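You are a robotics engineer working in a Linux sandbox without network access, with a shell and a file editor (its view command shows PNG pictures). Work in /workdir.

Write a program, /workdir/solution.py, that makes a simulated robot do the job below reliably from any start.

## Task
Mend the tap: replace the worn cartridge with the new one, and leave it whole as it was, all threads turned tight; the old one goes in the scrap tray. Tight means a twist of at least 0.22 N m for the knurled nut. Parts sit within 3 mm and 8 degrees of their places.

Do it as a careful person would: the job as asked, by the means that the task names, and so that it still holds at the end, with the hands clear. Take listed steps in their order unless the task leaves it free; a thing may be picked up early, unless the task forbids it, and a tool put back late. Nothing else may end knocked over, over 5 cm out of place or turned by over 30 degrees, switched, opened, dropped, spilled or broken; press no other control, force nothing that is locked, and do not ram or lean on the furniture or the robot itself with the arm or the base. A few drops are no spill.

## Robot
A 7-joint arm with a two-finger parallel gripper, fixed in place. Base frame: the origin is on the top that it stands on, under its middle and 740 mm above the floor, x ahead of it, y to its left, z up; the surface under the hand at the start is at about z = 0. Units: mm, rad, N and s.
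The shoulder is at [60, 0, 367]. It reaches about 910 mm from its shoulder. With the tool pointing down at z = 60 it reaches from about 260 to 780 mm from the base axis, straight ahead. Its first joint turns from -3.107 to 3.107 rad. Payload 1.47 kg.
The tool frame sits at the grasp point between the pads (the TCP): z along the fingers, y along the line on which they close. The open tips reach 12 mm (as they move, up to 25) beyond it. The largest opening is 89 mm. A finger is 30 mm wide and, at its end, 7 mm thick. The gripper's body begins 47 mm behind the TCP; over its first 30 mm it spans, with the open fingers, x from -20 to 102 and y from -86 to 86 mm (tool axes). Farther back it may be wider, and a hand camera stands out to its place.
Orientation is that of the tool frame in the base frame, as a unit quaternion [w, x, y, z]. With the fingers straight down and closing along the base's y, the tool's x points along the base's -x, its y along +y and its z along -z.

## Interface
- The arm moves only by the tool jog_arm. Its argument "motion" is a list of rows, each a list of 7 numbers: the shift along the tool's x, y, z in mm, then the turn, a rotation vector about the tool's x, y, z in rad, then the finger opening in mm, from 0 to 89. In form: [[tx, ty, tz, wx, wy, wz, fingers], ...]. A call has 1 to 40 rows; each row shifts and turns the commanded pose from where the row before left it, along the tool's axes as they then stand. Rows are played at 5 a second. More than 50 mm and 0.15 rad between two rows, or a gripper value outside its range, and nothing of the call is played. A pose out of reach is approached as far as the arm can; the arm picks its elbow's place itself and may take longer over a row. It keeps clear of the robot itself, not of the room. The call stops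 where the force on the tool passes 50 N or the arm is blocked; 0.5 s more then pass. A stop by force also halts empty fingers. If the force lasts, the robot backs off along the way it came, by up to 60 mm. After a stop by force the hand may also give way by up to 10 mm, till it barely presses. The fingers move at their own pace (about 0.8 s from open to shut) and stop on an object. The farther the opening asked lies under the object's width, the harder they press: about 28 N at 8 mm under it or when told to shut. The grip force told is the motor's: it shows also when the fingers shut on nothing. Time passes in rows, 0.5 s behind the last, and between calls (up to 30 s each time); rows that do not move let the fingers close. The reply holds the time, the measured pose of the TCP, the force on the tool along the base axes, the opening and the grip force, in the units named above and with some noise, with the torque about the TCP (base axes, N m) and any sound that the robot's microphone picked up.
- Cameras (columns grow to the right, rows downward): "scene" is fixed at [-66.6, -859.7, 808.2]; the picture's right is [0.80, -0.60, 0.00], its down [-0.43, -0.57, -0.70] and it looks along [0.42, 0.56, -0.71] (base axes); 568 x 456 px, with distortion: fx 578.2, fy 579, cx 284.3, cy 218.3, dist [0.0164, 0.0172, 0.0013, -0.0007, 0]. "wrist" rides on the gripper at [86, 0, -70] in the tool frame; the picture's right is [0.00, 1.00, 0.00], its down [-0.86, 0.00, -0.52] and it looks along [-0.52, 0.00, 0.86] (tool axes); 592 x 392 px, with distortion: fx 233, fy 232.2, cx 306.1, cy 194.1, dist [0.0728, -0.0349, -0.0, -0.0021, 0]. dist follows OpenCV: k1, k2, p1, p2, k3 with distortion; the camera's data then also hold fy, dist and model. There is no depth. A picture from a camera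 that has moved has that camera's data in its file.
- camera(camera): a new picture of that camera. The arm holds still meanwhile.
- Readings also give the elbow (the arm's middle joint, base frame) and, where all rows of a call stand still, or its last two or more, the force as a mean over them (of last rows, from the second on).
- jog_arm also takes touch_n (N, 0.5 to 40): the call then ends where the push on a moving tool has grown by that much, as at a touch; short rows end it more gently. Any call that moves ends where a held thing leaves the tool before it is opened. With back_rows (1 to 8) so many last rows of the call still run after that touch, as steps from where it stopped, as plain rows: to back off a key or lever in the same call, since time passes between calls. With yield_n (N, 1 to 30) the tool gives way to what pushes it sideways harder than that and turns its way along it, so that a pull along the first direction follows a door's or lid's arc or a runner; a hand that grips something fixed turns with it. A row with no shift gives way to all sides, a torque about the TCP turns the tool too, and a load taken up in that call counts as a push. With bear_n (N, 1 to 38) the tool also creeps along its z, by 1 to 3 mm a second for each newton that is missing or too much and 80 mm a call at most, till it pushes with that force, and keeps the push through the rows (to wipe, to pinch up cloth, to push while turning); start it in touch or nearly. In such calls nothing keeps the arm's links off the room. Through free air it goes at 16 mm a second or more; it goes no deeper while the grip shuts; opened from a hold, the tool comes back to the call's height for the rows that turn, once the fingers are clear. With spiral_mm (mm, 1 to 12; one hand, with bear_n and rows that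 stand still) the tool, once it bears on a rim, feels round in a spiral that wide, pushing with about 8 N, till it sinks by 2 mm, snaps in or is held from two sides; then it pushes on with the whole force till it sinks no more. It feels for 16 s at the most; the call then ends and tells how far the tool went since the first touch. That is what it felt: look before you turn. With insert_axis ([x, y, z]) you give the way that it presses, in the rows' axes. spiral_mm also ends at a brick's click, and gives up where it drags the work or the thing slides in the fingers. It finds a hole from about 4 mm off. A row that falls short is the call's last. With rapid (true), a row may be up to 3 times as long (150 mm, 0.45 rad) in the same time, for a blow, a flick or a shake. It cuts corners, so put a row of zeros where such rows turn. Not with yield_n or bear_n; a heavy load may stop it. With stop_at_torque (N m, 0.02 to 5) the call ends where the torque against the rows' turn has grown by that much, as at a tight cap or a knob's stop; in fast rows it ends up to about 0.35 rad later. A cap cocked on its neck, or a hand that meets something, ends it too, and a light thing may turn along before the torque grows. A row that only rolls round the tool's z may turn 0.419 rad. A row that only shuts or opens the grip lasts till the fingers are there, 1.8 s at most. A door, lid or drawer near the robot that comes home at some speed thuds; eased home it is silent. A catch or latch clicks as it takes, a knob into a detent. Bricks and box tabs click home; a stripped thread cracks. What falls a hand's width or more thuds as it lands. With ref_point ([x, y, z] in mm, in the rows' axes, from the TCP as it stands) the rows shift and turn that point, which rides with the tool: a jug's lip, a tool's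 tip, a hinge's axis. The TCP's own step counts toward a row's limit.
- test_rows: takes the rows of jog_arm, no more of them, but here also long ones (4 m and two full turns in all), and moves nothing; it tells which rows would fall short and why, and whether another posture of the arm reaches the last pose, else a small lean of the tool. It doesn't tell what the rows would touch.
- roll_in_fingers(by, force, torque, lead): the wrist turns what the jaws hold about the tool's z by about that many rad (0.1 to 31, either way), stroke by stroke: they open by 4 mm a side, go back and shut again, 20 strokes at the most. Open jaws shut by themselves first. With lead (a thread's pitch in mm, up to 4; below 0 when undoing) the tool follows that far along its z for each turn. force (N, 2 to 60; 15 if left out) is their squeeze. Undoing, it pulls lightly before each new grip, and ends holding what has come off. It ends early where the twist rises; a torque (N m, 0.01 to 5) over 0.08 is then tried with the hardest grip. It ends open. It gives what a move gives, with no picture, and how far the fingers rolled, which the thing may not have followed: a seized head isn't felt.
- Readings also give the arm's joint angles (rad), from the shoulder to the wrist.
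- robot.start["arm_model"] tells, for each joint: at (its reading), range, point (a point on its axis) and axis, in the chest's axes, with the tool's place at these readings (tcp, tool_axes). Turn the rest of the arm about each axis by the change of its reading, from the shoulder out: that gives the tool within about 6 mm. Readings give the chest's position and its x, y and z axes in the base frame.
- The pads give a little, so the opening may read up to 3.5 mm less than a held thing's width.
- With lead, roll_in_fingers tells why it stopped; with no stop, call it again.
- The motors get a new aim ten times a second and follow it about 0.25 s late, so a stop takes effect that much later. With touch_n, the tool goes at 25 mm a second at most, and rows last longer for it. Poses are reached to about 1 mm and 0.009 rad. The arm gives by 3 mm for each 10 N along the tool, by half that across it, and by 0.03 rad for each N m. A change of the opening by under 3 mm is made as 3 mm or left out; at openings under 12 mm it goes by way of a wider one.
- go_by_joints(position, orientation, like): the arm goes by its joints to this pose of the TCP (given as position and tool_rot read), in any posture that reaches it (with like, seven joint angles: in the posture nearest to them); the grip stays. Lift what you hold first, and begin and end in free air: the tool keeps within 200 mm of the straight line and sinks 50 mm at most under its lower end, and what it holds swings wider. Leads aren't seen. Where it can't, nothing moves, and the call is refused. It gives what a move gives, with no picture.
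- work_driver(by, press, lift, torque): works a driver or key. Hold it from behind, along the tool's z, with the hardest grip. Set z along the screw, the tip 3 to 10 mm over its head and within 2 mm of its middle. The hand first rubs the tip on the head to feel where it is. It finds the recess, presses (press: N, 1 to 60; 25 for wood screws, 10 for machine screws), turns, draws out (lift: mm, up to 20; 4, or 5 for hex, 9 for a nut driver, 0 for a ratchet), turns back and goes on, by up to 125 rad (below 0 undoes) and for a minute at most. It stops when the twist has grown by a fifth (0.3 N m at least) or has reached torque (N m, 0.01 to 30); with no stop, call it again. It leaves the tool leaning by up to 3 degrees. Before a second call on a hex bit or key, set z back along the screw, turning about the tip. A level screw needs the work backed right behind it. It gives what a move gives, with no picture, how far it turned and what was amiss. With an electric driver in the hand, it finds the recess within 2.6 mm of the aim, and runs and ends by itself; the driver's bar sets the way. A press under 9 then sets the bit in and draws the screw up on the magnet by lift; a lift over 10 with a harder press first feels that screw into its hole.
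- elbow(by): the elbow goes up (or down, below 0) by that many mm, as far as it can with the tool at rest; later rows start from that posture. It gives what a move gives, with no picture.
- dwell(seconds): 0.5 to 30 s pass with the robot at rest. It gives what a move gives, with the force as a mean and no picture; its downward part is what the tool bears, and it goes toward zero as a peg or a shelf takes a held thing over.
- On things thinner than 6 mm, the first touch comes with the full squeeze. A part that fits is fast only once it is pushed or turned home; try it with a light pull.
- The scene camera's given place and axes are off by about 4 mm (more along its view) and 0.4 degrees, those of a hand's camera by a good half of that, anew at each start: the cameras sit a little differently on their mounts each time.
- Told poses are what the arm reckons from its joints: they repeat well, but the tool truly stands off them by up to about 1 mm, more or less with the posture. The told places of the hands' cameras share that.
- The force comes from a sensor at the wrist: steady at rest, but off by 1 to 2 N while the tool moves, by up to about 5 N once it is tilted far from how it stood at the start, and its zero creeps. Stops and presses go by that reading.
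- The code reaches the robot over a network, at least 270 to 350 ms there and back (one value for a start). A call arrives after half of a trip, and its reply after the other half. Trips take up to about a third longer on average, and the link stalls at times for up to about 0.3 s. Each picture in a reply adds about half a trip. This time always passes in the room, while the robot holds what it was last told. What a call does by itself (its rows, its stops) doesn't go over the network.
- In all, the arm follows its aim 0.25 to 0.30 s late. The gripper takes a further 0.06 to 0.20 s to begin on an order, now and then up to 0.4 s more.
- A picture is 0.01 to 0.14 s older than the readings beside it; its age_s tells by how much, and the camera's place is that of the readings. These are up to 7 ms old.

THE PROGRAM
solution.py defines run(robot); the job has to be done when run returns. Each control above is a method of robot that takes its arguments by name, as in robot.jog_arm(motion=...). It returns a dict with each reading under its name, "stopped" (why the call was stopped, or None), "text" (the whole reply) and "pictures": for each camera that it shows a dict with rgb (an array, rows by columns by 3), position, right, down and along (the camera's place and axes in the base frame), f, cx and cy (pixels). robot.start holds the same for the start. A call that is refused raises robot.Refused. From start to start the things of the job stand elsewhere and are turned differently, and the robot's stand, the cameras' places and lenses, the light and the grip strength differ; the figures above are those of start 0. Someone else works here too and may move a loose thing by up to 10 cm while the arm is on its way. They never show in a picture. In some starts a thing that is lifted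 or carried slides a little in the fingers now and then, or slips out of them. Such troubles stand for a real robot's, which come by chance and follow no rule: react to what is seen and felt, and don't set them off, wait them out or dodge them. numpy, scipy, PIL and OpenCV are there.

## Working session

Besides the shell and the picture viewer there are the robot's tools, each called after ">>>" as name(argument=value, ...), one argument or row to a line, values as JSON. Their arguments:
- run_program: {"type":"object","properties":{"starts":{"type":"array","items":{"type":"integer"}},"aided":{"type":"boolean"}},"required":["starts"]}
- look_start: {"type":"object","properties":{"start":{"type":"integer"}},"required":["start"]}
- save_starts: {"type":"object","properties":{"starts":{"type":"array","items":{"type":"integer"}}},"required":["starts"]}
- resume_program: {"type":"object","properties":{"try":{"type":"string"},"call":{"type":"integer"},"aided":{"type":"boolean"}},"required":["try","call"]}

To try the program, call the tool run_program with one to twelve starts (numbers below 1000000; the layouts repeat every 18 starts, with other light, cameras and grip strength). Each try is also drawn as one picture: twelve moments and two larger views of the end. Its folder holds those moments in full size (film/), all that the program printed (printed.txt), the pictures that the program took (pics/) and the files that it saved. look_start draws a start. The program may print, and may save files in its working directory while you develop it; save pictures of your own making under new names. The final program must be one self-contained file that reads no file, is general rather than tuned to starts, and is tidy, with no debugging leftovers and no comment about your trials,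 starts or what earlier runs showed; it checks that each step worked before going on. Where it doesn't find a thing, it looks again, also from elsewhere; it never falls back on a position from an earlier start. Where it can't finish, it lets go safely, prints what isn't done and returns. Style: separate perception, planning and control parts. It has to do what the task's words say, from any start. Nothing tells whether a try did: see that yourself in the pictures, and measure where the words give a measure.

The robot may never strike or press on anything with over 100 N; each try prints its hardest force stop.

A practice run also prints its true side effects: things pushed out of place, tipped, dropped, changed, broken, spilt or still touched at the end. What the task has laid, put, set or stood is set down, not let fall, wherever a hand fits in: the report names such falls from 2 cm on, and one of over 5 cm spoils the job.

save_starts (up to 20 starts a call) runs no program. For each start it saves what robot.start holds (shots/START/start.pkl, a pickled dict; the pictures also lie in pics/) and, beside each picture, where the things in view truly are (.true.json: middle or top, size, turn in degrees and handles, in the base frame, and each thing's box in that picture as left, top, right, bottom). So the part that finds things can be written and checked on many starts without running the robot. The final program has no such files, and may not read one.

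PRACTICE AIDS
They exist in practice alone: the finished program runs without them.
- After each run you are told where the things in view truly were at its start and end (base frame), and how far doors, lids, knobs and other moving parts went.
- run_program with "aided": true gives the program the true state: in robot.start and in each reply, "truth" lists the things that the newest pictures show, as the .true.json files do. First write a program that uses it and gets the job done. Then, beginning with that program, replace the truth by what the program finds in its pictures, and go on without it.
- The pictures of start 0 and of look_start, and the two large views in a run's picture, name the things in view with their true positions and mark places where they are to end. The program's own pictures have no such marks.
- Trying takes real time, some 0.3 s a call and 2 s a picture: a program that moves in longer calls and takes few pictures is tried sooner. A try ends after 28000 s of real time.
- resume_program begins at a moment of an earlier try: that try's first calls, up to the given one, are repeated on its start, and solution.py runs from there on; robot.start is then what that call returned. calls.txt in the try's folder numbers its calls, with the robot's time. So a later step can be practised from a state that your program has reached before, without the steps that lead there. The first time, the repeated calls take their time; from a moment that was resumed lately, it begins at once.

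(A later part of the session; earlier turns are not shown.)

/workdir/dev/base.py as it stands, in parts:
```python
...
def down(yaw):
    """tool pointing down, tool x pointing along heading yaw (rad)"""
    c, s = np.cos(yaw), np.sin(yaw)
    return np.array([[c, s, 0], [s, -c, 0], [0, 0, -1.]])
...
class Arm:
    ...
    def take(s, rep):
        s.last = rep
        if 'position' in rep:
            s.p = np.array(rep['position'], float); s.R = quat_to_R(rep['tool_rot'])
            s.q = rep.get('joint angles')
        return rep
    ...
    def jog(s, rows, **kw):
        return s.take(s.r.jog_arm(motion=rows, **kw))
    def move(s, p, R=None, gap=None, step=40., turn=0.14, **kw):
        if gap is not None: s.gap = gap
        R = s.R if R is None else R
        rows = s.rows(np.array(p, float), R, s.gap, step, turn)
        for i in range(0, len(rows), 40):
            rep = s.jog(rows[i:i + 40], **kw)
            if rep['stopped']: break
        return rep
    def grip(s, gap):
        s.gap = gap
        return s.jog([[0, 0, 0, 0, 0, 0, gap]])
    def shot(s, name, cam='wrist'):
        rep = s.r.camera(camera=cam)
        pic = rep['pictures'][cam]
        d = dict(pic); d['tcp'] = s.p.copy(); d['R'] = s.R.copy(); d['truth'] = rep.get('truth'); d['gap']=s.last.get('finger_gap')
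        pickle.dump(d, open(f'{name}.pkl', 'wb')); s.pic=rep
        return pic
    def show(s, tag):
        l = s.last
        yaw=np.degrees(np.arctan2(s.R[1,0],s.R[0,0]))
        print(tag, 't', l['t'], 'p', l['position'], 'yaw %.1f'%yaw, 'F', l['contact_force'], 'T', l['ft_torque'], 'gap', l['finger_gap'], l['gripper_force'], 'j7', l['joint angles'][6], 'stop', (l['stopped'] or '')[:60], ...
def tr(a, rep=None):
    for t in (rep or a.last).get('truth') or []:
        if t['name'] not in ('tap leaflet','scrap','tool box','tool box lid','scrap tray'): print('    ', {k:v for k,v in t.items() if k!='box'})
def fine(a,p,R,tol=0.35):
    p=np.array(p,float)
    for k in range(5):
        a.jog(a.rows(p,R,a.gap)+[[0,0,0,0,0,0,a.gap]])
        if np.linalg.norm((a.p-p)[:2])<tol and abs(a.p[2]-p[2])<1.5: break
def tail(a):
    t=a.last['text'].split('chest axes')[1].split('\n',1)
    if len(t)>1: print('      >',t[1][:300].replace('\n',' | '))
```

```bash
cd /workdir && cat > dev/e12.py <<'EOF'
def ny(a):
    rep=a.r.camera(camera='wrist')
    return [(t['yaw'],t['foot_top_z'][0]) for t in rep['truth'] if t['name']=='knurled nut']
def run(robot):
    a = Arm(robot); a.gap=70
    c = np.array([324.8,-500.0,0]); D=down(np.pi)
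    a.move([c[0],c[1],200],D); fine(a,[c[0],c[1],118.],D); a.grip(0); a.show('grip')
    def step(w,n=2):
        a.jog([[0,0,0,0,0,w/n,0]]*n)
        print('yaw %.1f'%np.degrees(np.arctan2(a.R[1,0],a.R[0,0])),a.last['ft_torque'],a.last['finger_gap'],ny(a))
    for k in range(10): step(-0.15)
    print('tighten')
    for k in range(22):
        step(0.07)
        if a.last['ft_torque'][2]>.45: break
    a.grip(70); a.move([c[0],c[1],200],gap=80)
    a.move([200,-482,200],D); fine(a,[200,-481.8,26.5],D); a.grip(0); a.show('dome'); a.move([200,-482,200],D); a.move([c[0],c[1],190],D); a.shot('dome'); tr(a,a.pic)
    for dx,dy in [(0,0),(1,0),(2,0),(-1,0),(-2,0),(0,1),(0,2),(0,-1),(0,-2),(0,0)]:
        fine(a,[c[0]+dx,c[1]+dy,140],D); p=a.p.copy()
        a.jog([[0,0,1.,0,0,0,0]]*28,touch_n=8,yield_n=1.5); a.show('dome %s %s from %s'%(dx,dy,p[:2]))
        z=a.p[2]
        a.jog([[0,0,-(140-a.p[2])/4,0,0,0,0]]*4)
    fine(a,[c[0],c[1],140],D); a.jog([[0,0,1.,0,0,0,0]]*28,touch_n=8,yield_n=1.5); a.grip(80); a.move([c[0],c[1],200],D,gap=70); a.shot('dome2'); tr(a,a.pic)
    a.move([200,-580,200],D); fine(a,[200.2,-580.4,29.5],D); a.grip(0); a.show('handle'); a.move([200,-580,200],D); a.move([c[0],c[1],190],D); a.shot('handle'); tr(a,a.pic)
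    for dx,dy,dw in [(0,0,-2),(1,0,-2),(2,0,-2),(-1,0,-2),(-2,0,-2),(0,1,-2),(0,2,-2),(0,-1,-2),(0,-2,-2),(0,0,2),(0,0,6),(0,0,-8),(0,0,-2)]:
        fine(a,[c[0]+dx,c[1]+dy,172],down(np.pi+np.radians(dw))); p=a.p.copy()
        a.jog([[0,0,1.,0,0,0,0]]*26,touch_n=8,yield_n=1.5); a.show('handle %s %s %s from %s'%(dx,dy,dw,p[:2]))
        a.jog([[0,0,-(172-a.p[2])/4,0,0,0,0]]*4)
    a.shot('handle2'); tr(a,a.pic)
EOF
cat dev/base.py dev/e12.py > solution.py
```

```text
(no output)
```

>>> resume_program(
  try="011_start0",
  call=454,
  aided=true,
)

```text
start 0: the program ran to its end; ended at 1324 s after 176 calls; force stops 0; side effects: fx handle is still touched; picture: runs/013_start0/film.png
truly, at the start (base frame, mm): new cartridge middle [476.0, -621.0, 33.0], turned 119.0 degrees; dome cover middle [325.0, -500.0, 104.0], turned -90.0 degrees; tap handle middle [298.0, -500.0, 138.0], turned -90.0 degrees; scrap top [282.0, -183.0, 4.0], turned -122.0 degrees; scrap tray middle [282.0, -183.0, 13.0], turned -122.0 degrees; tap leaflet middle [532.0, -188.0, 133.0], turned -88.0 degrees
truly, at the end (base frame, mm): new cartridge middle [476.0, -621.0, 33.0], turned 119.0 degrees; dome cover middle [325.0, -500.0, 105.0], turned -90.0 degrees; tap handle middle [297.0, -500.0, 159.0], turned -92.0 degrees; worn cartridge middle [323.0, -500.0, 105.0], turned -92.0 degrees; scrap top [282.0, -183.0, 4.0], turned -122.0 degrees; scrap tray middle [282.0, -183.0, 13.0], turned -122.0 degrees; tap leaflet middle [532.0, -188.0, 133.0], turned -88.0 degrees
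 0.01] gap 39.5 27.1 j7 1.742 stop stopped in row 25: the force on the tool changed by as much  
handle 0 1 -2 from [ 324.7 -498.8] t 1255.4 p [325.3, -500.0, 152.7] yaw 177.9 F [-0.1, 0.3, 0.3] T [-0.03, -0.01, 0.01] gap 39.5 28.0 j7 1.749 stop stopped in row 24: the force on the tool changed by as much  
handle 0 2 -2 from [ 324.8 -497.9] t 1264.1 p [325.3, -500.0, 152.7] yaw 177.8 F [-0.1, 0.5, -0.1] T [0.0, -0.02, 0.02] gap 39.5 27.9 j7 1.747 stop stopped in row 25: the force on the tool changed by as much  
handle 0 -1 -2 from [ 325.  -501.1] t 1272.9 p [324.9, -500.0, 165.1] yaw 177.8 F [0.3, 1.0, -0.6] T [0.0, 0.02, 0.01] gap 39.5 27.5 j7 1.761 stop stopped in row 12: the force on the tool changed by as much  
handle 0 -2 -2 from [ 324.8 -502.3] t 1282.7 p [324.4, -501.6, 165.9] yaw 177.9 F [-0.2, 1.3, -0.9] T [0.0, -0.01, 0.02] gap 39.5 27.7 j7 1.761 stop stopped in row 11: the force on the tool changed by as much  
handle 0 0 2 from [ 324.5 -500.1] t 1294.4 p [324.8, -500.1, 165.0] yaw -178.3 F [0.0, 1.0, -0.7] T [0.02, 0.0, 0.01] gap 39.5 27.4 j7 1.695 stop stopped in row 13: the force on the tool changed by as much  
handle 0 0 6 from [ 324.9 -500. ] t 1303.3 p [325.3, -499.6, 165.1] yaw -174.2 F [-0.4, 1.0, -0.5] T [0.0, -0.03, -0.01] gap 39.5 27.7 j7 1.635 stop stopped in row 13: the force on the tool changed by as much  
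handle 0 0 -8 from [ 324.9 -500. ] t 1312.5 p [325.0, -500.0, 165.1] yaw 171.9 F [0.2, 0.2, -0.4] T [0.01, -0.02, 0.02] gap 39.5 28.0 j7 1.854 stop stopped in row 13: the force on the tool changed by as much  
handle 0 0 -2 from [ 324.9 -500. ] t 1321.6 p [325.0, -500.3, 152.6] yaw 178.2 F [0.3, 0.4, -0.5] T [0.01, 0.01, 0.01] gap 39.5 27.3 j7 1.74 stop stopped in row 25: the force on the tool changed by as much  
     {'name': 'new cartridge', 'centre': [476.0, -621.0, 33.0], 'size': [33.0, 36.0, 66.0], 'yaw': 119.0, 'tilt': 0, 'foot_top_z': [0.0, 66.0]}
     {'name': 'knurled nut', 'centre': [325.0, -500.0, 100.0], 'size': [46.0, 46.0, 16.0], 'yaw': 11.0, 'tilt': 0, 'foot_top_z': [92.0, 108.0]}
     {'name': 'dome cover', 'centre': [325.0, -500.0, 105.0], 'size': [53.0, 53.0, 28.0], 'yaw': -90.0, 'tilt': 0, 'foot_top_z': [91.0, 119.0]}
     {'name': 'tap handle', 'centre': [297.0, -500.0, 159.0], 'size': [40.0, 95.0, 32.0], 'yaw': -92.0, 'tilt': 0, 'foot_top_z': [143.0, 175.0]}
     {'name': 'worn cartridge', 'centre': [323.0, -500.0, 105.0], 'size': [33.0, 36.0, 66.0], 'yaw': -92.0, 'tilt': 0, 'foot_top_z': [72.0, 138.0]}
```

```bash
cd /workdir && R=runs/013_start0; grep -v -e "new cartridge" -e "knurled" $R/printed.txt | sed 's/stop stopped in row/ROW/; s/: the force on the tool.*//; s/.size.: [^]]*],//; s/gap.*j7 [^ ]*//' | cut -c1-200; cat $R/calls.txt | tail -1
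```

```text
grip t 1011.7 p [324.6, -500.0, 117.7] yaw -179.9 F [0.0, -1.9, -0.7] T [-0.03, -0.04, 0.04]  stop  
yaw -171.7 [0.01, -0.04, -0.1] 46.4 [(10.0, 92.0)]
yaw -163.6 [0.02, 0.01, -0.46] 46.7 [(10.0, 92.0)]
yaw -154.7 [-0.01, 0.0, -0.25] 46.7 [(10.0, 92.0)]
yaw -146.5 [-0.17, -0.08, -0.42] 46.0 [(10.0, 92.0)]
yaw -137.8 [0.0, 0.03, -0.41] 46.7 [(11.0, 92.0)]
yaw -128.8 [0.0, -0.03, -0.15] 46.7 [(11.0, 92.0)]
yaw -120.8 [0.04, 0.13, -0.51] 46.4 [(11.0, 92.0)]
yaw -111.8 [0.01, -0.05, -0.33] 46.7 [(11.0, 92.0)]
yaw -102.7 [-0.02, 0.02, -0.1] 46.4 [(11.0, 92.0)]
yaw -94.8 [-0.01, 0.0, -0.46] 46.7 [(11.0, 92.0)]
tighten
yaw -97.7 [0.0, 0.01, 0.13] 46.4 [(11.0, 92.0)]
yaw -101.2 [0.04, -0.03, 0.47] 46.0 [(11.0, 92.0)]
dome t 1045.5 p [200.0, -482.1, 27.3] yaw 179.7 F [0.1, 0.1, -0.8] T [0.02, -0.01, 0.0]  stop  
     {'name': 'dome cover', 'centre': [324.0, -500.0, 176.0],  'yaw': -89.0, 'tilt': 0, 'foot_top_z': [162.0, 190.0]}
     {'name': 'tap handle', 'centre': [173.0, -580.0, 16.0],  'yaw': -90.0, 'tilt': 0, 'foot_top_z': [0.0, 32.0]}
     {'name': 'worn cartridge', 'centre': [323.0, -500.0, 105.0],  'yaw': -92.0, 'tilt': 0, 'foot_top_z': [72.0, 138.0]}
dome 0 0 from [ 324.8 -500. ] t 1062.6 p [324.8, -500.4, 118.8] yaw -179.7 F [-0.2, 0.5, 0.5] T [0.0, -0.05, 0.01]  ROW 27
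dome 1 0 from [ 325.7 -500.3] t 1071.8 p [325.8, -500.2, 118.7] yaw -179.7 F [-0.9, 0.6, -0.1] T [0.0, 0.01, 0.02]  ROW 27
dome 2 0 from [ 326.8 -500.1] t 1079.5 p [326.4, -500.7, 133.8] yaw 179.4 F [-0.8, 0.4, -0.9] T [0.0, 0.02, 0.02]  ROW 13
dome -1 0 from [ 323.6 -500. ] t 1090.0 p [324.7, -500.6, 118.9] yaw 180.0 F [0.0, 0.8, 0.2] T [0.0, -0.03, 0.02]  ROW 27
dome -2 0 from [ 322.9 -500.1] t 1101.1 p [323.1, -500.6, 135.7] yaw -179.8 F [-0.4, 0.3, -0.4] T [0.01, -0.03, 0.02]  ROW 10
dome 0 1 from [ 324.7 -499. ] t 1114.3 p [325.1, -499.5, 118.7] yaw 179.5 F [-0.2, 0.3, 0.5] T [0.0, -0.03, 0.01]  ROW 27
dome 0 2 from [ 324.6 -498.2] t 1129.0 p [325.4, -499.8, 118.7] yaw -180.0 F [-0.4, 0.1, 0.3] T [0.04, -0.04, 0.02]  ROW 28
dome 0 -1 from [ 324.5 -501.1] t 1138.0 p [325.4, -500.8, 118.8] yaw 180.0 F [-0.5, 0.9, 0.1] T [0.01, -0.05, 0.02]  ROW 26
dome 0 -2 from [ 325.1 -501.9] t 1143.8 p [325.3, -502.2, 135.3] yaw -179.8 F [-0.4, 0.2, -0.6] T [0.04, -0.04, 0.01]  ROW 10
dome 0 0 from [ 324.8 -499.9] t 1152.8 p [325.4, -500.5, 118.9] yaw -179.9 F [-0.4, 1.1, 0.5] T [-0.05, -0.02, 0.01]  ROW 26
     {'name': 'dome cover', 'centre': [325.0, -500.0, 105.0],  'yaw': -90.0, 'tilt': 0, 'foot_top_z': [91.0, 119.0]}
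     {'name': 'tap handle', 'centre': [173.0, -580.0, 16.0],  'yaw': -90.0, 'tilt': 0, 'foot_top_z': [0.0, 32.0]}
     {'name': 'worn cartridge', 'centre': [323.0, -500.0, 105.0],  'yaw': -92.0, 'tilt': 0, 'foot_top_z': [72.0, 138.0]}
handle t 1182.5 p [200.5, -579.8, 29.2] yaw -180.0 F [-0.3, 0.3, -0.7] T [-0.03, -0.03, 0.01]  stop  
     {'name': 'dome cover', 'centre': [325.0, -500.0, 105.0],  'yaw': -90.0, 'tilt': 0, 'foot_top_z': [91.0, 119.0]}
     {'name': 'tap handle', 'centre': [297.0, -500.0, 178.0],  'yaw': -90.0, 'tilt': 0, 'foot_top_z': [161.0, 194.0]}
     {'name': 'worn cartridge', 'centre': [323.0, -500.0, 105.0],  'yaw': -92.0, 'tilt': 0, 'foot_top_z': [72.0, 138.0]}
handle 0 0 -2 from [ 324.3 -499.9] t 1199.1 p [324.8, -500.3, 152.8] yaw 177.9 F [0.2, 0.8, 0.0] T [-0.05, -0.02, 0.02]  ROW 25
handle 1 0 -2 from [ 326.5 -499.5] t 1210.8 p [325.7, -500.2, 165.0] yaw 178.4 F [-0.9, 0.5, -0.5] T [0.0, -0.03, 0.01]  ROW 13
handle 2 0 -2 from [ 326.6 -499.8] t 1220.9 p [325.5, -500.4, 165.2] yaw 178.4 F [-1.3, 0.5, -0.7] T [0.0, -0.08, 0.0]  ROW 12
handle -1 0 -2 from [ 323.4 -499.5] t 1232.6 p [325.0, -499.5, 164.5] yaw 177.8 F [0.8, -0.8, -2.4] T [-0.02, -0.09, 0.02]  ROW 13
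handle -2 0 -2 from [ 322.8 -500.1] t 1241.4 p [324.8, -500.2, 152.6] yaw 177.9 F [0.1, 0.5, 0.1] T [0.01, -0.06, 0.01]  ROW 25
handle 0 1 -2 from [ 324.7 -498.8] t 1255.4 p [325.3, -500.0, 152.7] yaw 177.9 F [-0.1, 0.3, 0.3] T [-0.03, -0.01, 0.01]  ROW 24
handle 0 2 -2 from [ 324.8 -497.9] t 1264.1 p [325.3, -500.0, 152.7] yaw 177.8 F [-0.1, 0.5, -0.1] T [0.0, -0.02, 0.02]  ROW 25
handle 0 -1 -2 from [ 325.  -501.1] t 1272.9 p [324.9, -500.0, 165.1] yaw 177.8 F [0.3, 1.0, -0.6] T [0.0, 0.02, 0.01]  ROW 12
handle 0 -2 -2 from [ 324.8 -502.3] t 1282.7 p [324.4, -501.6, 165.9] yaw 177.9 F [-0.2, 1.3, -0.9] T [0.0, -0.01, 0.02]  ROW 11
handle 0 0 2 from [ 324.5 -500.1] t 1294.4 p [324.8, -500.1, 165.0] yaw -178.3 F [0.0, 1.0, -0.7] T [0.02, 0.0, 0.01]  ROW 13
handle 0 0 6 from [ 324.9 -500. ] t 1303.3 p [325.3, -499.6, 165.1] yaw -174.2 F [-0.4, 1.0, -0.5] T [0.0, -0.03, -0.01]  ROW 13
handle 0 0 -8 from [ 324.9 -500. ] t 1312.5 p [325.0, -500.0, 165.1] yaw 171.9 F [0.2, 0.2, -0.4] T [0.01, -0.02, 0.02]  ROW 13
handle 0 0 -2 from [ 324.9 -500. ] t 1321.6 p [325.0, -500.3, 152.6] yaw 178.2 F [0.3, 0.4, -0.5] T [0.01, 0.01, 0.01]  ROW 25
     {'name': 'dome cover', 'centre': [325.0, -500.0, 105.0],  'yaw': -90.0, 'tilt': 0, 'foot_top_z': [91.0, 119.0]}
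     {'name': 'tap handle', 'centre': [297.0, -500.0, 159.0],  'yaw': -92.0, 'tilt': 0, 'foot_top_z': [143.0, 175.0]}
     {'name': 'worn cartridge', 'centre': [323.0, -500.0, 105.0],  'yaw': -92.0, 'tilt': 0, 'foot_top_z': [72.0, 138.0]}
630 1323.7 s camera
```

```bash
cd /workdir && cat > dev/e13.py <<'EOF'
def run(robot):
    a = Arm(robot); a.gap=0
    c = np.array([325.0,-500.1,0]); D=down(np.pi)
    for dx,dy,dw in [(1.2,0,-2),(0,-1.5,-2),(0,0,2),(0,0,-7),(1,1,1)]:
        fine(a,[c[0]+dx,c[1]+dy,172],down(np.pi+np.radians(dw))); p=a.p.copy()
        a.jog([[0,0,1.,0,0,0,0]]*26,touch_n=6,yield_n=1.5); a.show('handle %s %s %s from %s'%(dx,dy,dw,p[:2]))
        if a.p[2]>160:
            for w in (0.02,-0.02,-0.02,0.02):
                a.jog([[0,0,0,0,0,w,0]]*5,bear_n=5,yield_n=1.5); a.show('   dither'); tail(a)
                if a.p[2]<160: break
        a.jog([[0,0,-(172-a.p[2])/4,0,0,0,0]]*4)
    a.shot('handle2'); tr(a,a.pic)
    fine(a,[c[0],c[1],172],down(np.pi+np.radians(-2)))
    a.jog([[0,0,1.,0,0,0,0]]*26,touch_n=6,yield_n=1.5); a.show('handle')
    for f in (6,12,20,30):
        a.jog([[0,0,0,0,0,0,0]]*5,bear_n=f); a.show('push %s'%f); tail(a); print([k for k in a.last])
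        a.shot('handle2'); tr(a,a.pic)
    for k in range(8):
        a.jog([[0,0,-1.5,0,0,0,0]]); a.show('back')
EOF
cat dev/base.py dev/e13.py > solution.py
```

```text
(no output)
```

>>> resume_program(
  try="013_start0",
  call=630,
  aided=true,
)

```text
start 0: the program ran to its end; ended at 1411 s after 50 calls; force stops 0; side effects: fx dome is still touched; fx handle is still touched; picture: runs/014_start0/film.png
truly, at the start (base frame, mm): new cartridge middle [476.0, -621.0, 33.0], turned 119.0 degrees; dome cover middle [325.0, -500.0, 104.0], turned -90.0 degrees; tap handle middle [298.0, -500.0, 138.0], turned -90.0 degrees; scrap top [282.0, -183.0, 4.0], turned -122.0 degrees; scrap tray middle [282.0, -183.0, 13.0], turned -122.0 degrees; tap leaflet middle [532.0, -188.0, 133.0], turned -88.0 degrees
truly, at the end (base frame, mm): new cartridge middle [476.0, -621.0, 33.0], turned 119.0 degrees; dome cover middle [325.0, -500.0, 105.0], turned -90.0 degrees; tap handle middle [298.0, -499.0, 138.0], turned -92.0 degrees; scrap top [282.0, -183.0, 4.0], turned -122.0 degrees; scrap tray middle [282.0, -183.0, 13.0], turned -122.0 degrees; tap leaflet middle [532.0, -188.0, 133.0], turned -88.0 degrees
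 [92.0, 108.0]}
     {'name': 'dome cover', 'centre': [325.0, -500.0, 105.0], 'size': [53.0, 53.0, 28.0], 'yaw': -90.0, 'tilt': 0, 'foot_top_z': [91.0, 119.0]}
     {'name': 'tap handle', 'centre': [298.0, -499.0, 138.0], 'size': [40.0, 95.0, 32.0], 'yaw': -92.0, 'tilt': 0, 'foot_top_z': [122.0, 155.0]}
     {'name': 'worn cartridge', 'centre': [323.0, -500.0, 105.0], 'size': [33.0, 36.0, 66.0], 'yaw': -92.0, 'tilt': 0, 'foot_top_z': [72.0, 138.0]}
push 30 t 1401.7 p [327.2, -500.3, 141.3] yaw 178.1 F [-2.7, 12.5, 21.4] T [0.13, 0.06, 0.0] gap 39.5 27.1 j7 1.731 stop  
['stopped', 'text', 't', 'position', 'tool_rot', 'contact_force', 'mean force', 'ft_torque', 'finger_gap', 'gripper_force', 'joint angles', 'elbow', "joints allow a turn about the tool's z of", 'chest position', 'chest axes', 'truth', 'pictures']
     {'name': 'new cartridge', 'centre': [476.0, -621.0, 33.0], 'size': [33.0, 36.0, 66.0], 'yaw': 119.0, 'tilt': 0, 'foot_top_z': [0.0, 66.0]}
     {'name': 'knurled nut', 'centre': [325.0, -500.0, 100.0], 'size': [46.0, 46.0, 16.0], 'yaw': 11.0, 'tilt': 0, 'foot_top_z': [92.0, 108.0]}
     {'name': 'dome cover', 'centre': [325.0, -500.0, 105.0], 'size': [53.0, 53.0, 28.0], 'yaw': -90.0, 'tilt': 0, 'foot_top_z': [91.0, 119.0]}
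     {'name': 'tap handle', 'centre': [298.0, -499.0, 138.0], 'size': [40.0, 95.0, 32.0], 'yaw': -92.0, 'tilt': 0, 'foot_top_z': [122.0, 154.0]}
     {'name': 'worn cartridge', 'centre': [323.0, -500.0, 105.0], 'size': [33.0, 36.0, 66.0], 'yaw': -92.0, 'tilt': 0, 'foot_top_z': [72.0, 138.0]}
back t 1403.4 p [327.2, -500.3, 141.3] yaw 178.1 F [-1.4, 9.2, 18.1] T [0.16, 0.08, -0.01] gap 39.5 27.5 j7 1.731 stop  
back t 1404.5 p [327.2, -500.3, 141.3] yaw 178.1 F [-1.2, 8.1, 16.4] T [0.14, 0.03, 0.0] gap 39.5 27.0 j7 1.731 stop  
back t 1405.6 p [327.2, -500.3, 141.3] yaw 178.1 F [-0.3, 6.0, 12.1] T [0.08, 0.02, 0.0] gap 39.5 27.2 j7 1.731 stop  
back t 1406.7 p [327.2, -500.3, 141.3] yaw 178.1 F [0.2, 4.9, 10.2] T [0.07, 0.01, 0.0] gap 39.5 27.2 j7 1.731 stop  
back t 1407.8 p [327.2, -500.2, 141.3] yaw 178.1 F [1.1, 2.6, 6.4] T [0.04, -0.02, 0.0] gap 39.5 27.4 j7 1.731 stop  
back t 1409.0 p [327.2, -500.2, 141.3] yaw 178.1 F [1.5, 1.6, 4.3] T [0.01, -0.04, 0.0] gap 39.5 27.4 j7 1.731 stop  
back t 1410.0 p [327.2, -500.2, 141.3] yaw 178.1 F [2.6, -0.9, 0.5] T [0.01, -0.04, 0.0] gap 39.5 27.8 j7 1.731 stop  
back t 1411.2 p [327.2, -500.2, 141.3] yaw 178.1 F [2.5, 0.2, -0.8] T [-0.08, -0.1, 0.01] gap 39.5 27.3 j7 1.731 stop
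```

```bash
cd /workdir && R=runs/014_start0; grep -v -e "new cartridge" -e "knurled" -e worn $R/printed.txt | sed 's/stop stopped in row/ROW/; s/: the force on the tool.*//; s/.size.: [^]]*],//; s/gap.*j7 [^ ]*//' | cut -c1-200 | head -52; cat $R/calls.txt | tail -1
```

```text
handle 1.2 0 -2 from [ 326.4 -500.3] t 1330.8 p [325.6, -500.5, 165.2] yaw 178.2 F [-0.7, 0.3, -0.6] T [0.02, -0.01, 0.0]  ROW 11
   dither t 1332.7 p [325.1, -500.0, 165.1] yaw 172.5 F [-0.1, -0.7, 1.8] T [-0.05, 0.02, 0.03]  stop  
   dither t 1334.6 p [325.0, -499.7, 157.0] yaw 178.2 F [-0.6, -1.9, -1.1] T [-0.05, -0.02, -0.01]  stop  
handle 0 -1.5 -2 from [ 324.8 -501.7] t 1340.6 p [325.1, -501.2, 165.7] yaw 178.2 F [-0.2, 0.9, -0.9] T [0.03, -0.01, 0.01]  ROW 11
   dither t 1342.5 p [325.0, -500.0, 162.9] yaw 172.7 F [1.8, -1.7, -2.0] T [-0.07, -0.06, 0.09]  stop  
   dither t 1344.4 p [324.8, -499.7, 154.5] yaw 178.3 F [0.8, -0.3, -2.0] T [-0.01, -0.02, 0.0]  stop  
handle 0 0 2 from [ 325.3 -500.4] t 1358.1 p [324.9, -500.0, 152.6] yaw -178.3 F [0.0, 0.0, -0.4] T [-0.03, -0.04, 0.01]  ROW 23
handle 0 0 -7 from [ 324.9 -500.1] t 1364.6 p [325.0, -499.9, 165.0] yaw 173.3 F [0.0, 0.5, -0.9] T [0.0, 0.01, 0.02]  ROW 12
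   dither t 1366.5 p [325.1, -500.0, 165.3] yaw 167.5 F [-0.5, 0.4, 3.6] T [0.0, 0.01, 0.03]  stop  
   dither t 1368.4 p [324.9, -499.9, 165.0] yaw 173.3 F [-0.6, 1.5, 5.3] T [0.0, 0.04, 0.02]  stop  
   dither t 1370.3 p [324.9, -499.6, 153.5] yaw 179.3 F [0.7, -1.0, -1.9] T [-0.01, -0.06, 0.01]  stop  
handle 1 1 1 from [ 326.1 -499.3] t 1383.0 p [325.2, -499.7, 152.5] yaw -179.3 F [-0.6, 0.5, -0.4] T [-0.03, -0.03, 0.0]  ROW 25
     {'name': 'dome cover', 'centre': [325.0, -500.0, 105.0],  'yaw': -90.0, 'tilt': 0, 'foot_top_z': [91.0, 119.0]}
     {'name': 'tap handle', 'centre': [297.0, -500.0, 159.0],  'yaw': -89.0, 'tilt': 0, 'foot_top_z': [142.0, 175.0]}
handle t 1392.4 p [325.2, -500.3, 152.3] yaw 177.9 F [0.2, 0.3, -0.7] T [0.01, 0.01, 0.0]  ROW 24
push 6 t 1394.3 p [325.2, -500.4, 152.2] yaw 177.9 F [-1.4, 4.2, 6.7] T [0.08, 0.04, 0.0]  stop  
['stopped', 'text', 't', 'position', 'tool_rot', 'contact_force', 'mean force', 'ft_torque', 'finger_gap', 'gripper_force', 'joint angles', 'elbow', "joints allow a turn about the tool's z of", 'chest
     {'name': 'dome cover', 'centre': [325.0, -500.0, 105.0],  'yaw': -90.0, 'tilt': 0, 'foot_top_z': [91.0, 119.0]}
     {'name': 'tap handle', 'centre': [298.0, -499.0, 139.0],  'yaw': -92.0, 'tilt': 0, 'foot_top_z': [123.0, 156.0]}
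push 12 t 1396.8 p [325.2, -500.4, 152.1] yaw 177.9 F [-2.3, 7.1, 10.9] T [0.07, 0.08, 0.0]  stop  
['stopped', 'text', 't', 'position', 'tool_rot', 'contact_force', 'mean force', 'ft_torque', 'finger_gap', 'gripper_force', 'joint angles', 'elbow', "joints allow a turn about the tool's z of", 'chest
     {'name': 'dome cover', 'centre': [325.0, -500.0, 105.0],  'yaw': -90.0, 'tilt': 0, 'foot_top_z': [91.0, 119.0]}
     {'name': 'tap handle', 'centre': [298.0, -499.0, 139.0],  'yaw': -92.0, 'tilt': 0, 'foot_top_z': [123.0, 156.0]}
push 20 t 1399.2 p [325.2, -500.5, 151.9] yaw 177.9 F [-4.1, 11.1, 18.5] T [0.23, 0.13, 0.0]  stop  
['stopped', 'text', 't', 'position', 'tool_rot', 'contact_force', 'mean force', 'ft_torque', 'finger_gap', 'gripper_force', 'joint angles', 'elbow', "joints allow a turn about the tool's z of", 'chest
     {'name': 'dome cover', 'centre': [325.0, -500.0, 105.0],  'yaw': -90.0, 'tilt': 0, 'foot_top_z': [91.0, 119.0]}
     {'name': 'tap handle', 'centre': [298.0, -499.0, 138.0],  'yaw': -92.0, 'tilt': 0, 'foot_top_z': [122.0, 155.0]}
push 30 t 1401.7 p [327.2, -500.3, 141.3] yaw 178.1 F [-2.7, 12.5, 21.4] T [0.13, 0.06, 0.0]  stop  
['stopped', 'text', 't', 'position', 'tool_rot', 'contact_force', 'mean force', 'ft_torque', 'finger_gap', 'gripper_force', 'joint angles', 'elbow', "joints allow a turn about the tool's z of", 'chest
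     {'name': 'dome cover', 'centre': [325.0, -500.0, 105.0],  'yaw': -90.0, 'tilt': 0, 'foot_top_z': [91.0, 119.0]}
     {'name': 'tap handle', 'centre': [298.0, -499.0, 138.0],  'yaw': -92.0, 'tilt': 0, 'foot_top_z': [122.0, 154.0]}
back t 1403.4 p [327.2, -500.3, 141.3] yaw 178.1 F [-1.4, 9.2, 18.1] T [0.16, 0.08, -0.01]  stop  
back t 1404.5 p [327.2, -500.3, 141.3] yaw 178.1 F [-1.2, 8.1, 16.4] T [0.14, 0.03, 0.0]  stop  
back t 1405.6 p [327.2, -500.3, 141.3] yaw 178.1 F [-0.3, 6.0, 12.1] T [0.08, 0.02, 0.0]  stop  
back t 1406.7 p [327.2, -500.3, 141.3] yaw 178.1 F [0.2, 4.9, 10.2] T [0.07, 0.01, 0.0]  stop  
back t 1407.8 p [327.2, -500.2, 141.3] yaw 178.1 F [1.1, 2.6, 6.4] T [0.04, -0.02, 0.0]  stop  
back t 1409.0 p [327.2, -500.2, 141.3] yaw 178.1 F [1.5, 1.6, 4.3] T [0.01, -0.04, 0.0]  stop  
back t 1410.0 p [327.2, -500.2, 141.3] yaw 178.1 F [2.6, -0.9, 0.5] T [0.01, -0.04, 0.0]  stop  
back t 1411.2 p [327.2, -500.2, 141.3] yaw 178.1 F [2.5, 0.2, -0.8] T [-0.08, -0.1, 0.01]  stop  
680 1411.2 s jog_arm
```

```bash
cd /workdir && cat > dev/e14.py <<'EOF'
def zz(a,n):
    rep=a.r.camera(camera='wrist')
    return [(t['centre'][2],t['foot_top_z']) for t in rep['truth'] if t['name']==n]
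def pull(a,n,tag,k=10):
    out=[]
    for i in range(k):
        a.jog([[0,0,-0.5,0,0,0,a.gap]]+[[0,0,0,0,0,0,a.gap]]*2); out.append((a.last['position'][2],a.last['mean force'][2])); tail(a)
    print(tag,out,zz(a,n))
def run(robot):
    a = Arm(robot); a.gap=70
    c = np.array([325.0,-500.1,0]); D=down(np.pi)
    a.move([c[0],c[1],220],D)
    for n,z,g in (('tap handle',152,70),('dome cover',117,80)):
        a.gap=g; fine(a,[c[0],c[1],z],D); print(n,'before',zz(a,n)); a.grip(0); a.show('grip'); print(zz(a,n))
        pull(a,n,'first pull')
        for f in (5,12,17):
            a.move([c[0],c[1],z+8],D)
            a.jog([[0,0,1.,0,0,0,0]]*16,touch_n=f,yield_n=1.5); a.show('down %s'%f); tail(a); print(zz(a,n))
            if f>5: a.jog([[0,0,0,0,0,0,0]]*5,bear_n=f,yield_n=1.5); a.show('bear'); tail(a); print(zz(a,n))
            a.grip(g); a.take(robot.dwell(seconds=3)); print('released',zz(a,n))
            fine(a,[c[0],c[1],z],D); a.grip(0)
            pull(a,n,'pull after %s'%f)
        if n=='tap handle':
            a.move([c[0],c[1],220],D); a.move([200,-580,220],D); a.move([200,-580,45],D)
            a.jog([[0,0,1.5,0,0,0,0]]*30,touch_n=3); a.grip(60); a.move([200,-580,220],D); a.move([c[0],c[1],220],D,gap=80)
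EOF
cat dev/base.py dev/e14.py > solution.py
```

```text
(no output)
```

>>> run_program(
  starts=[0],
  aided=true,
)

```text
start 0: the program ran to its end; ended at 286 s after 183 calls; force stops 0; side effects: fx dome is still touched; picture: runs/015_start0/film.png
truly, at the start (base frame, mm): new cartridge middle [476.0, -621.0, 33.0], turned 119.0 degrees; dome cover middle [325.0, -500.0, 104.0], turned -90.0 degrees; tap handle middle [298.0, -500.0, 138.0], turned -90.0 degrees; scrap top [282.0, -183.0, 4.0], turned -122.0 degrees; scrap tray middle [282.0, -183.0, 13.0], turned -122.0 degrees; tap leaflet middle [532.0, -188.0, 133.0], turned -88.0 degrees
truly, at the end (base frame, mm): new cartridge middle [476.0, -621.0, 33.0], turned 119.0 degrees; knurled nut middle [325.0, -500.0, 100.0], turned -90.0 degrees; dome cover middle [325.0, -500.0, 111.0], turned -90.0 degrees; tap handle middle [172.0, -581.0, 16.0], turned -89.0 degrees; worn cartridge middle [323.0, -500.0, 105.0], turned -90.0 degrees; scrap top [282.0, -183.0, 4.0], turned -122.0 degrees; scrap tray middle [282.0, -183.0, 13.0], turned -122.0 degrees; tap leaflet middle [532.0, -188.0, 133.0], turned -88.0 degrees
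, 156.0])]
released [(140.0, [123.0, 156.0])]
pull after 17 [(151.7, 0.05), (152.4, -0.2), (152.4, -0.19), (153.4, -0.22), (154.0, -0.81), (154.0, -0.86), (154.6, -0.73), (155.6, -0.75), (156.2, -0.8), (156.2, -0.8)] [(144.0, [128.0, 160.0])]
dome cover before [(104.0, [90.0, 118.0])]
grip t 159.3 p [325.1, -500.1, 117.1] yaw 180.0 F [0.1, -0.2, -0.1] T [0.05, 0.03, -0.01] gap 52.4 28.0 j7 2.033 stop  
[(104.0, [90.0, 118.0])]
      > heard: pop
first pull [(117.1, -0.48), (117.1, -3.18), (118.7, -0.33), (118.8, -0.55), (119.7, -0.66), (119.7, -0.66), (120.7, -0.59), (121.3, -0.64), (121.3, -0.65), (122.5, -0.67)] [(109.0, [95.0, 123.0])]
down 5 t 181.2 p [325.0, -500.6, 118.6] yaw 180.0 F [-0.2, 0.2, 0.6] T [0.09, -0.01, 0.0] gap 52.4 27.1 j7 2.037 stop stopped in row 11: the force on the tool changed by as much  
      > stopped in row 11: the force on the tool changed by as much as was asked; the commanded pose now lies on the row's line, as far along as the tool got
[(105.0, [91.0, 120.0])]
released [(105.0, [91.0, 119.0])]
pull after 5 [(117.4, -0.36), (118.3, -0.46), (119.2, -0.49), (119.2, -0.45), (120.0, -0.53), (120.0, -0.52), (120.9, -0.48), (120.9, -0.5), (121.8, -0.38), (121.8, -0.4)] [(110.0, [96.0, 124.0])]
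down 12 t 217.5 p [325.1, -500.4, 117.4] yaw 180.0 F [0.1, 0.9, 1.0] T [0.0, 0.07, -0.01] gap 52.4 27.5 j7 2.03 stop stopped in row 16: the force on the tool changed by as much  
      > stopped in row 16: the force on the tool changed by as much as was asked; the commanded pose now lies on the row's line, as far along as the tool got
[(105.0, [91.0, 120.0])]
bear t 219.9 p [325.0, -500.4, 117.2] yaw 179.9 F [-0.4, 0.3, 9.8] T [0.07, 0.12, 0.0] gap 52.4 27.5 j7 2.03 stop  
[(105.0, [91.0, 119.0])]
released [(105.0, [91.0, 119.0])]
pull after 12 [(117.1, 0.05), (118.0, -0.1), (118.0, -0.12), (118.8, -0.18), (118.8, -0.18), (119.9, -0.43), (119.9, -0.43), (120.8, -0.55), (121.4, -0.53), (121.4, -0.55)] [(110.0, [96.0, 124.0])]
down 17 t 254.0 p [325.6, -501.0, 116.7] yaw -179.9 F [-1.5, 2.5, 11.2] T [0.02, 0.0, 0.0] gap 52.4 27.6 j7 2.016 stop  
[(105.0, [90.0, 120.0])]
bear t 256.4 p [325.4, -500.8, 116.6] yaw -179.9 F [-0.3, 1.4, 15.7] T [0.03, 0.04, 0.0] gap 52.4 27.3 j7 2.016 stop  
[(105.0, [91.0, 119.0])]
released [(105.0, [91.0, 119.0])]
pull after 17 [(117.1, -0.38), (117.1, -0.42), (118.0, -0.56), (118.0, -0.56), (119.0, -0.65), (119.7, -0.62), (119.7, -0.65), (121.0, -0.59), (121.0, -0.54), (121.6, -0.42)] [(111.0, [97.0, 125.0])]
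```

```bash
cd /workdir && R=runs/015_start0; cat $R/printed.txt | sed 's/stop stopped in row/ROW/; s/: the force on the tool.*//; s/.size.: [^]]*],//; s/gap.*j7 [^ ]*//' | cut -c1-250 | head -72
```

```text
tap handle before [(138.0, [122.0, 154.0])]
grip t 11.9 p [325.2, -500.0, 152.8] yaw -180.0 F [-0.2, 0.0, 0.2] T [0.0, -0.07, -0.01]  stop  
[(138.0, [122.0, 155.0])]
      > heard: pop
first pull [(152.8, 0.1), (152.8, -1.48), (152.8, -2.66), (152.8, -4.18), (152.8, -5.65), (152.8, -5.77), (152.8, -8.3), (152.9, -8.73), (158.3, -1.1), (157.6, -0.97)] [(143.0, [127.0, 159.0])]
down 5 t 32.2 p [325.1, -500.6, 153.9] yaw -179.9 F [0.0, 0.3, 0.6] T [-0.01, 0.0, 0.0]  ROW 11
      > stopped in row 11
[(140.0, [123.0, 156.0])]
released [(140.0, [123.0, 156.0])]
pull after 5 [(152.5, -0.26), (152.5, -0.27), (153.2, -0.32), (153.1, -0.28), (153.9, -0.85), (154.8, -0.9), (154.7, -0.95), (155.2, -0.89), (156.1, -0.95), (156.1, -0.95)] [(144.0, [128.0, 160.0])]
down 12 t 66.2 p [325.4, -500.3, 151.5] yaw -180.0 F [-0.4, 0.4, 0.5] T [0.02, 0.01, -0.01]  ROW 16
      > stopped in row 16
[(140.0, [123.0, 156.0])]
bear t 68.7 p [325.3, -500.2, 151.4] yaw 180.0 F [-0.2, 0.8, 9.6] T [0.02, 0.0, -0.01]  stop  
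[(139.0, [123.0, 156.0])]
released [(140.0, [123.0, 156.0])]
pull after 12 [(152.6, -0.18), (153.0, -0.26), (154.2, -0.33), (154.1, -0.32), (154.7, -0.99), (155.5, -1.0), (155.5, -0.98), (156.0, -1.0), (156.8, -1.02), (156.7, -1.01)] [(144.0, [128.0, 160.0])]
down 17 t 105.2 p [325.2, -500.6, 152.2] yaw 179.8 F [-2.9, 3.8, 11.2] T [-0.01, -0.03, -0.03]  stop  
[(140.0, [123.0, 156.0])]
bear t 107.7 p [325.0, -500.4, 152.1] yaw 179.9 F [-0.5, 1.3, 16.2] T [0.0, 0.0, -0.02]  stop  
[(139.0, [123.0, 156.0])]
released [(140.0, [123.0, 156.0])]
pull after 17 [(151.7, 0.05), (152.4, -0.2), (152.4, -0.19), (153.4, -0.22), (154.0, -0.81), (154.0, -0.86), (154.6, -0.73), (155.6, -0.75), (156.2, -0.8), (156.2, -0.8)] [(144.0, [128.0, 160.0])]
dome cover before [(104.0, [90.0, 118.0])]
grip t 159.3 p [325.1, -500.1, 117.1] yaw 180.0 F [0.1, -0.2, -0.1] T [0.05, 0.03, -0.01]  stop  
[(104.0, [90.0, 118.0])]
      > heard: pop
first pull [(117.1, -0.48), (117.1, -3.18), (118.7, -0.33), (118.8, -0.55), (119.7, -0.66), (119.7, -0.66), (120.7, -0.59), (121.3, -0.64), (121.3, -0.65), (122.5, -0.67)] [(109.0, [95.0, 123.0])]
down 5 t 181.2 p [325.0, -500.6, 118.6] yaw 180.0 F [-0.2, 0.2, 0.6] T [0.09, -0.01, 0.0]  ROW 11
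      > stopped in row 11
[(105.0, [91.0, 120.0])]
released [(105.0, [91.0, 119.0])]
pull after 5 [(117.4, -0.36), (118.3, -0.46), (119.2, -0.49), (119.2, -0.45), (120.0, -0.53), (120.0, -0.52), (120.9, -0.48), (120.9, -0.5), (121.8, -0.38), (121.8, -0.4)] [(110.0, [96.0, 124.0])]
down 12 t 217.5 p [325.1, -500.4, 117.4] yaw 180.0 F [0.1, 0.9, 1.0] T [0.0, 0.07, -0.01]  ROW 16
      > stopped in row 16
[(105.0, [91.0, 120.0])]
bear t 219.9 p [325.0, -500.4, 117.2] yaw 179.9 F [-0.4, 0.3, 9.8] T [0.07, 0.12, 0.0]  stop  
[(105.0, [91.0, 119.0])]
released [(105.0, [91.0, 119.0])]
pull after 12 [(117.1, 0.05), (118.0, -0.1), (118.0, -0.12), (118.8, -0.18), (118.8, -0.18), (119.9, -0.43), (119.9, -0.43), (120.8, -0.55), (121.4, -0.53), (121.4, -0.55)] [(110.0, [96.0, 124.0])]
down 17 t 254.0 p [325.6, -501.0, 116.7] yaw -179.9 F [-1.5, 2.5, 11.2] T [0.02, 0.0, 0.0]  stop  
[(105.0, [90.0, 120.0])]
bear t 256.4 p [325.4, -500.8, 116.6] yaw -179.9 F [-0.3, 1.4, 15.7] T [0.03, 0.04, 0.0]  stop  
[(105.0, [91.0, 119.0])]
released [(105.0, [91.0, 119.0])]
pull after 17 [(117.1, -0.38), (117.1, -0.42), (118.0, -0.56), (118.0, -0.56), (119.0, -0.65), (119.7, -0.62), (119.7, -0.65), (121.0, -0.59), (121.0, -0.54), (121.6, -0.42)] [(111.0, [97.0, 125.0])]
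```

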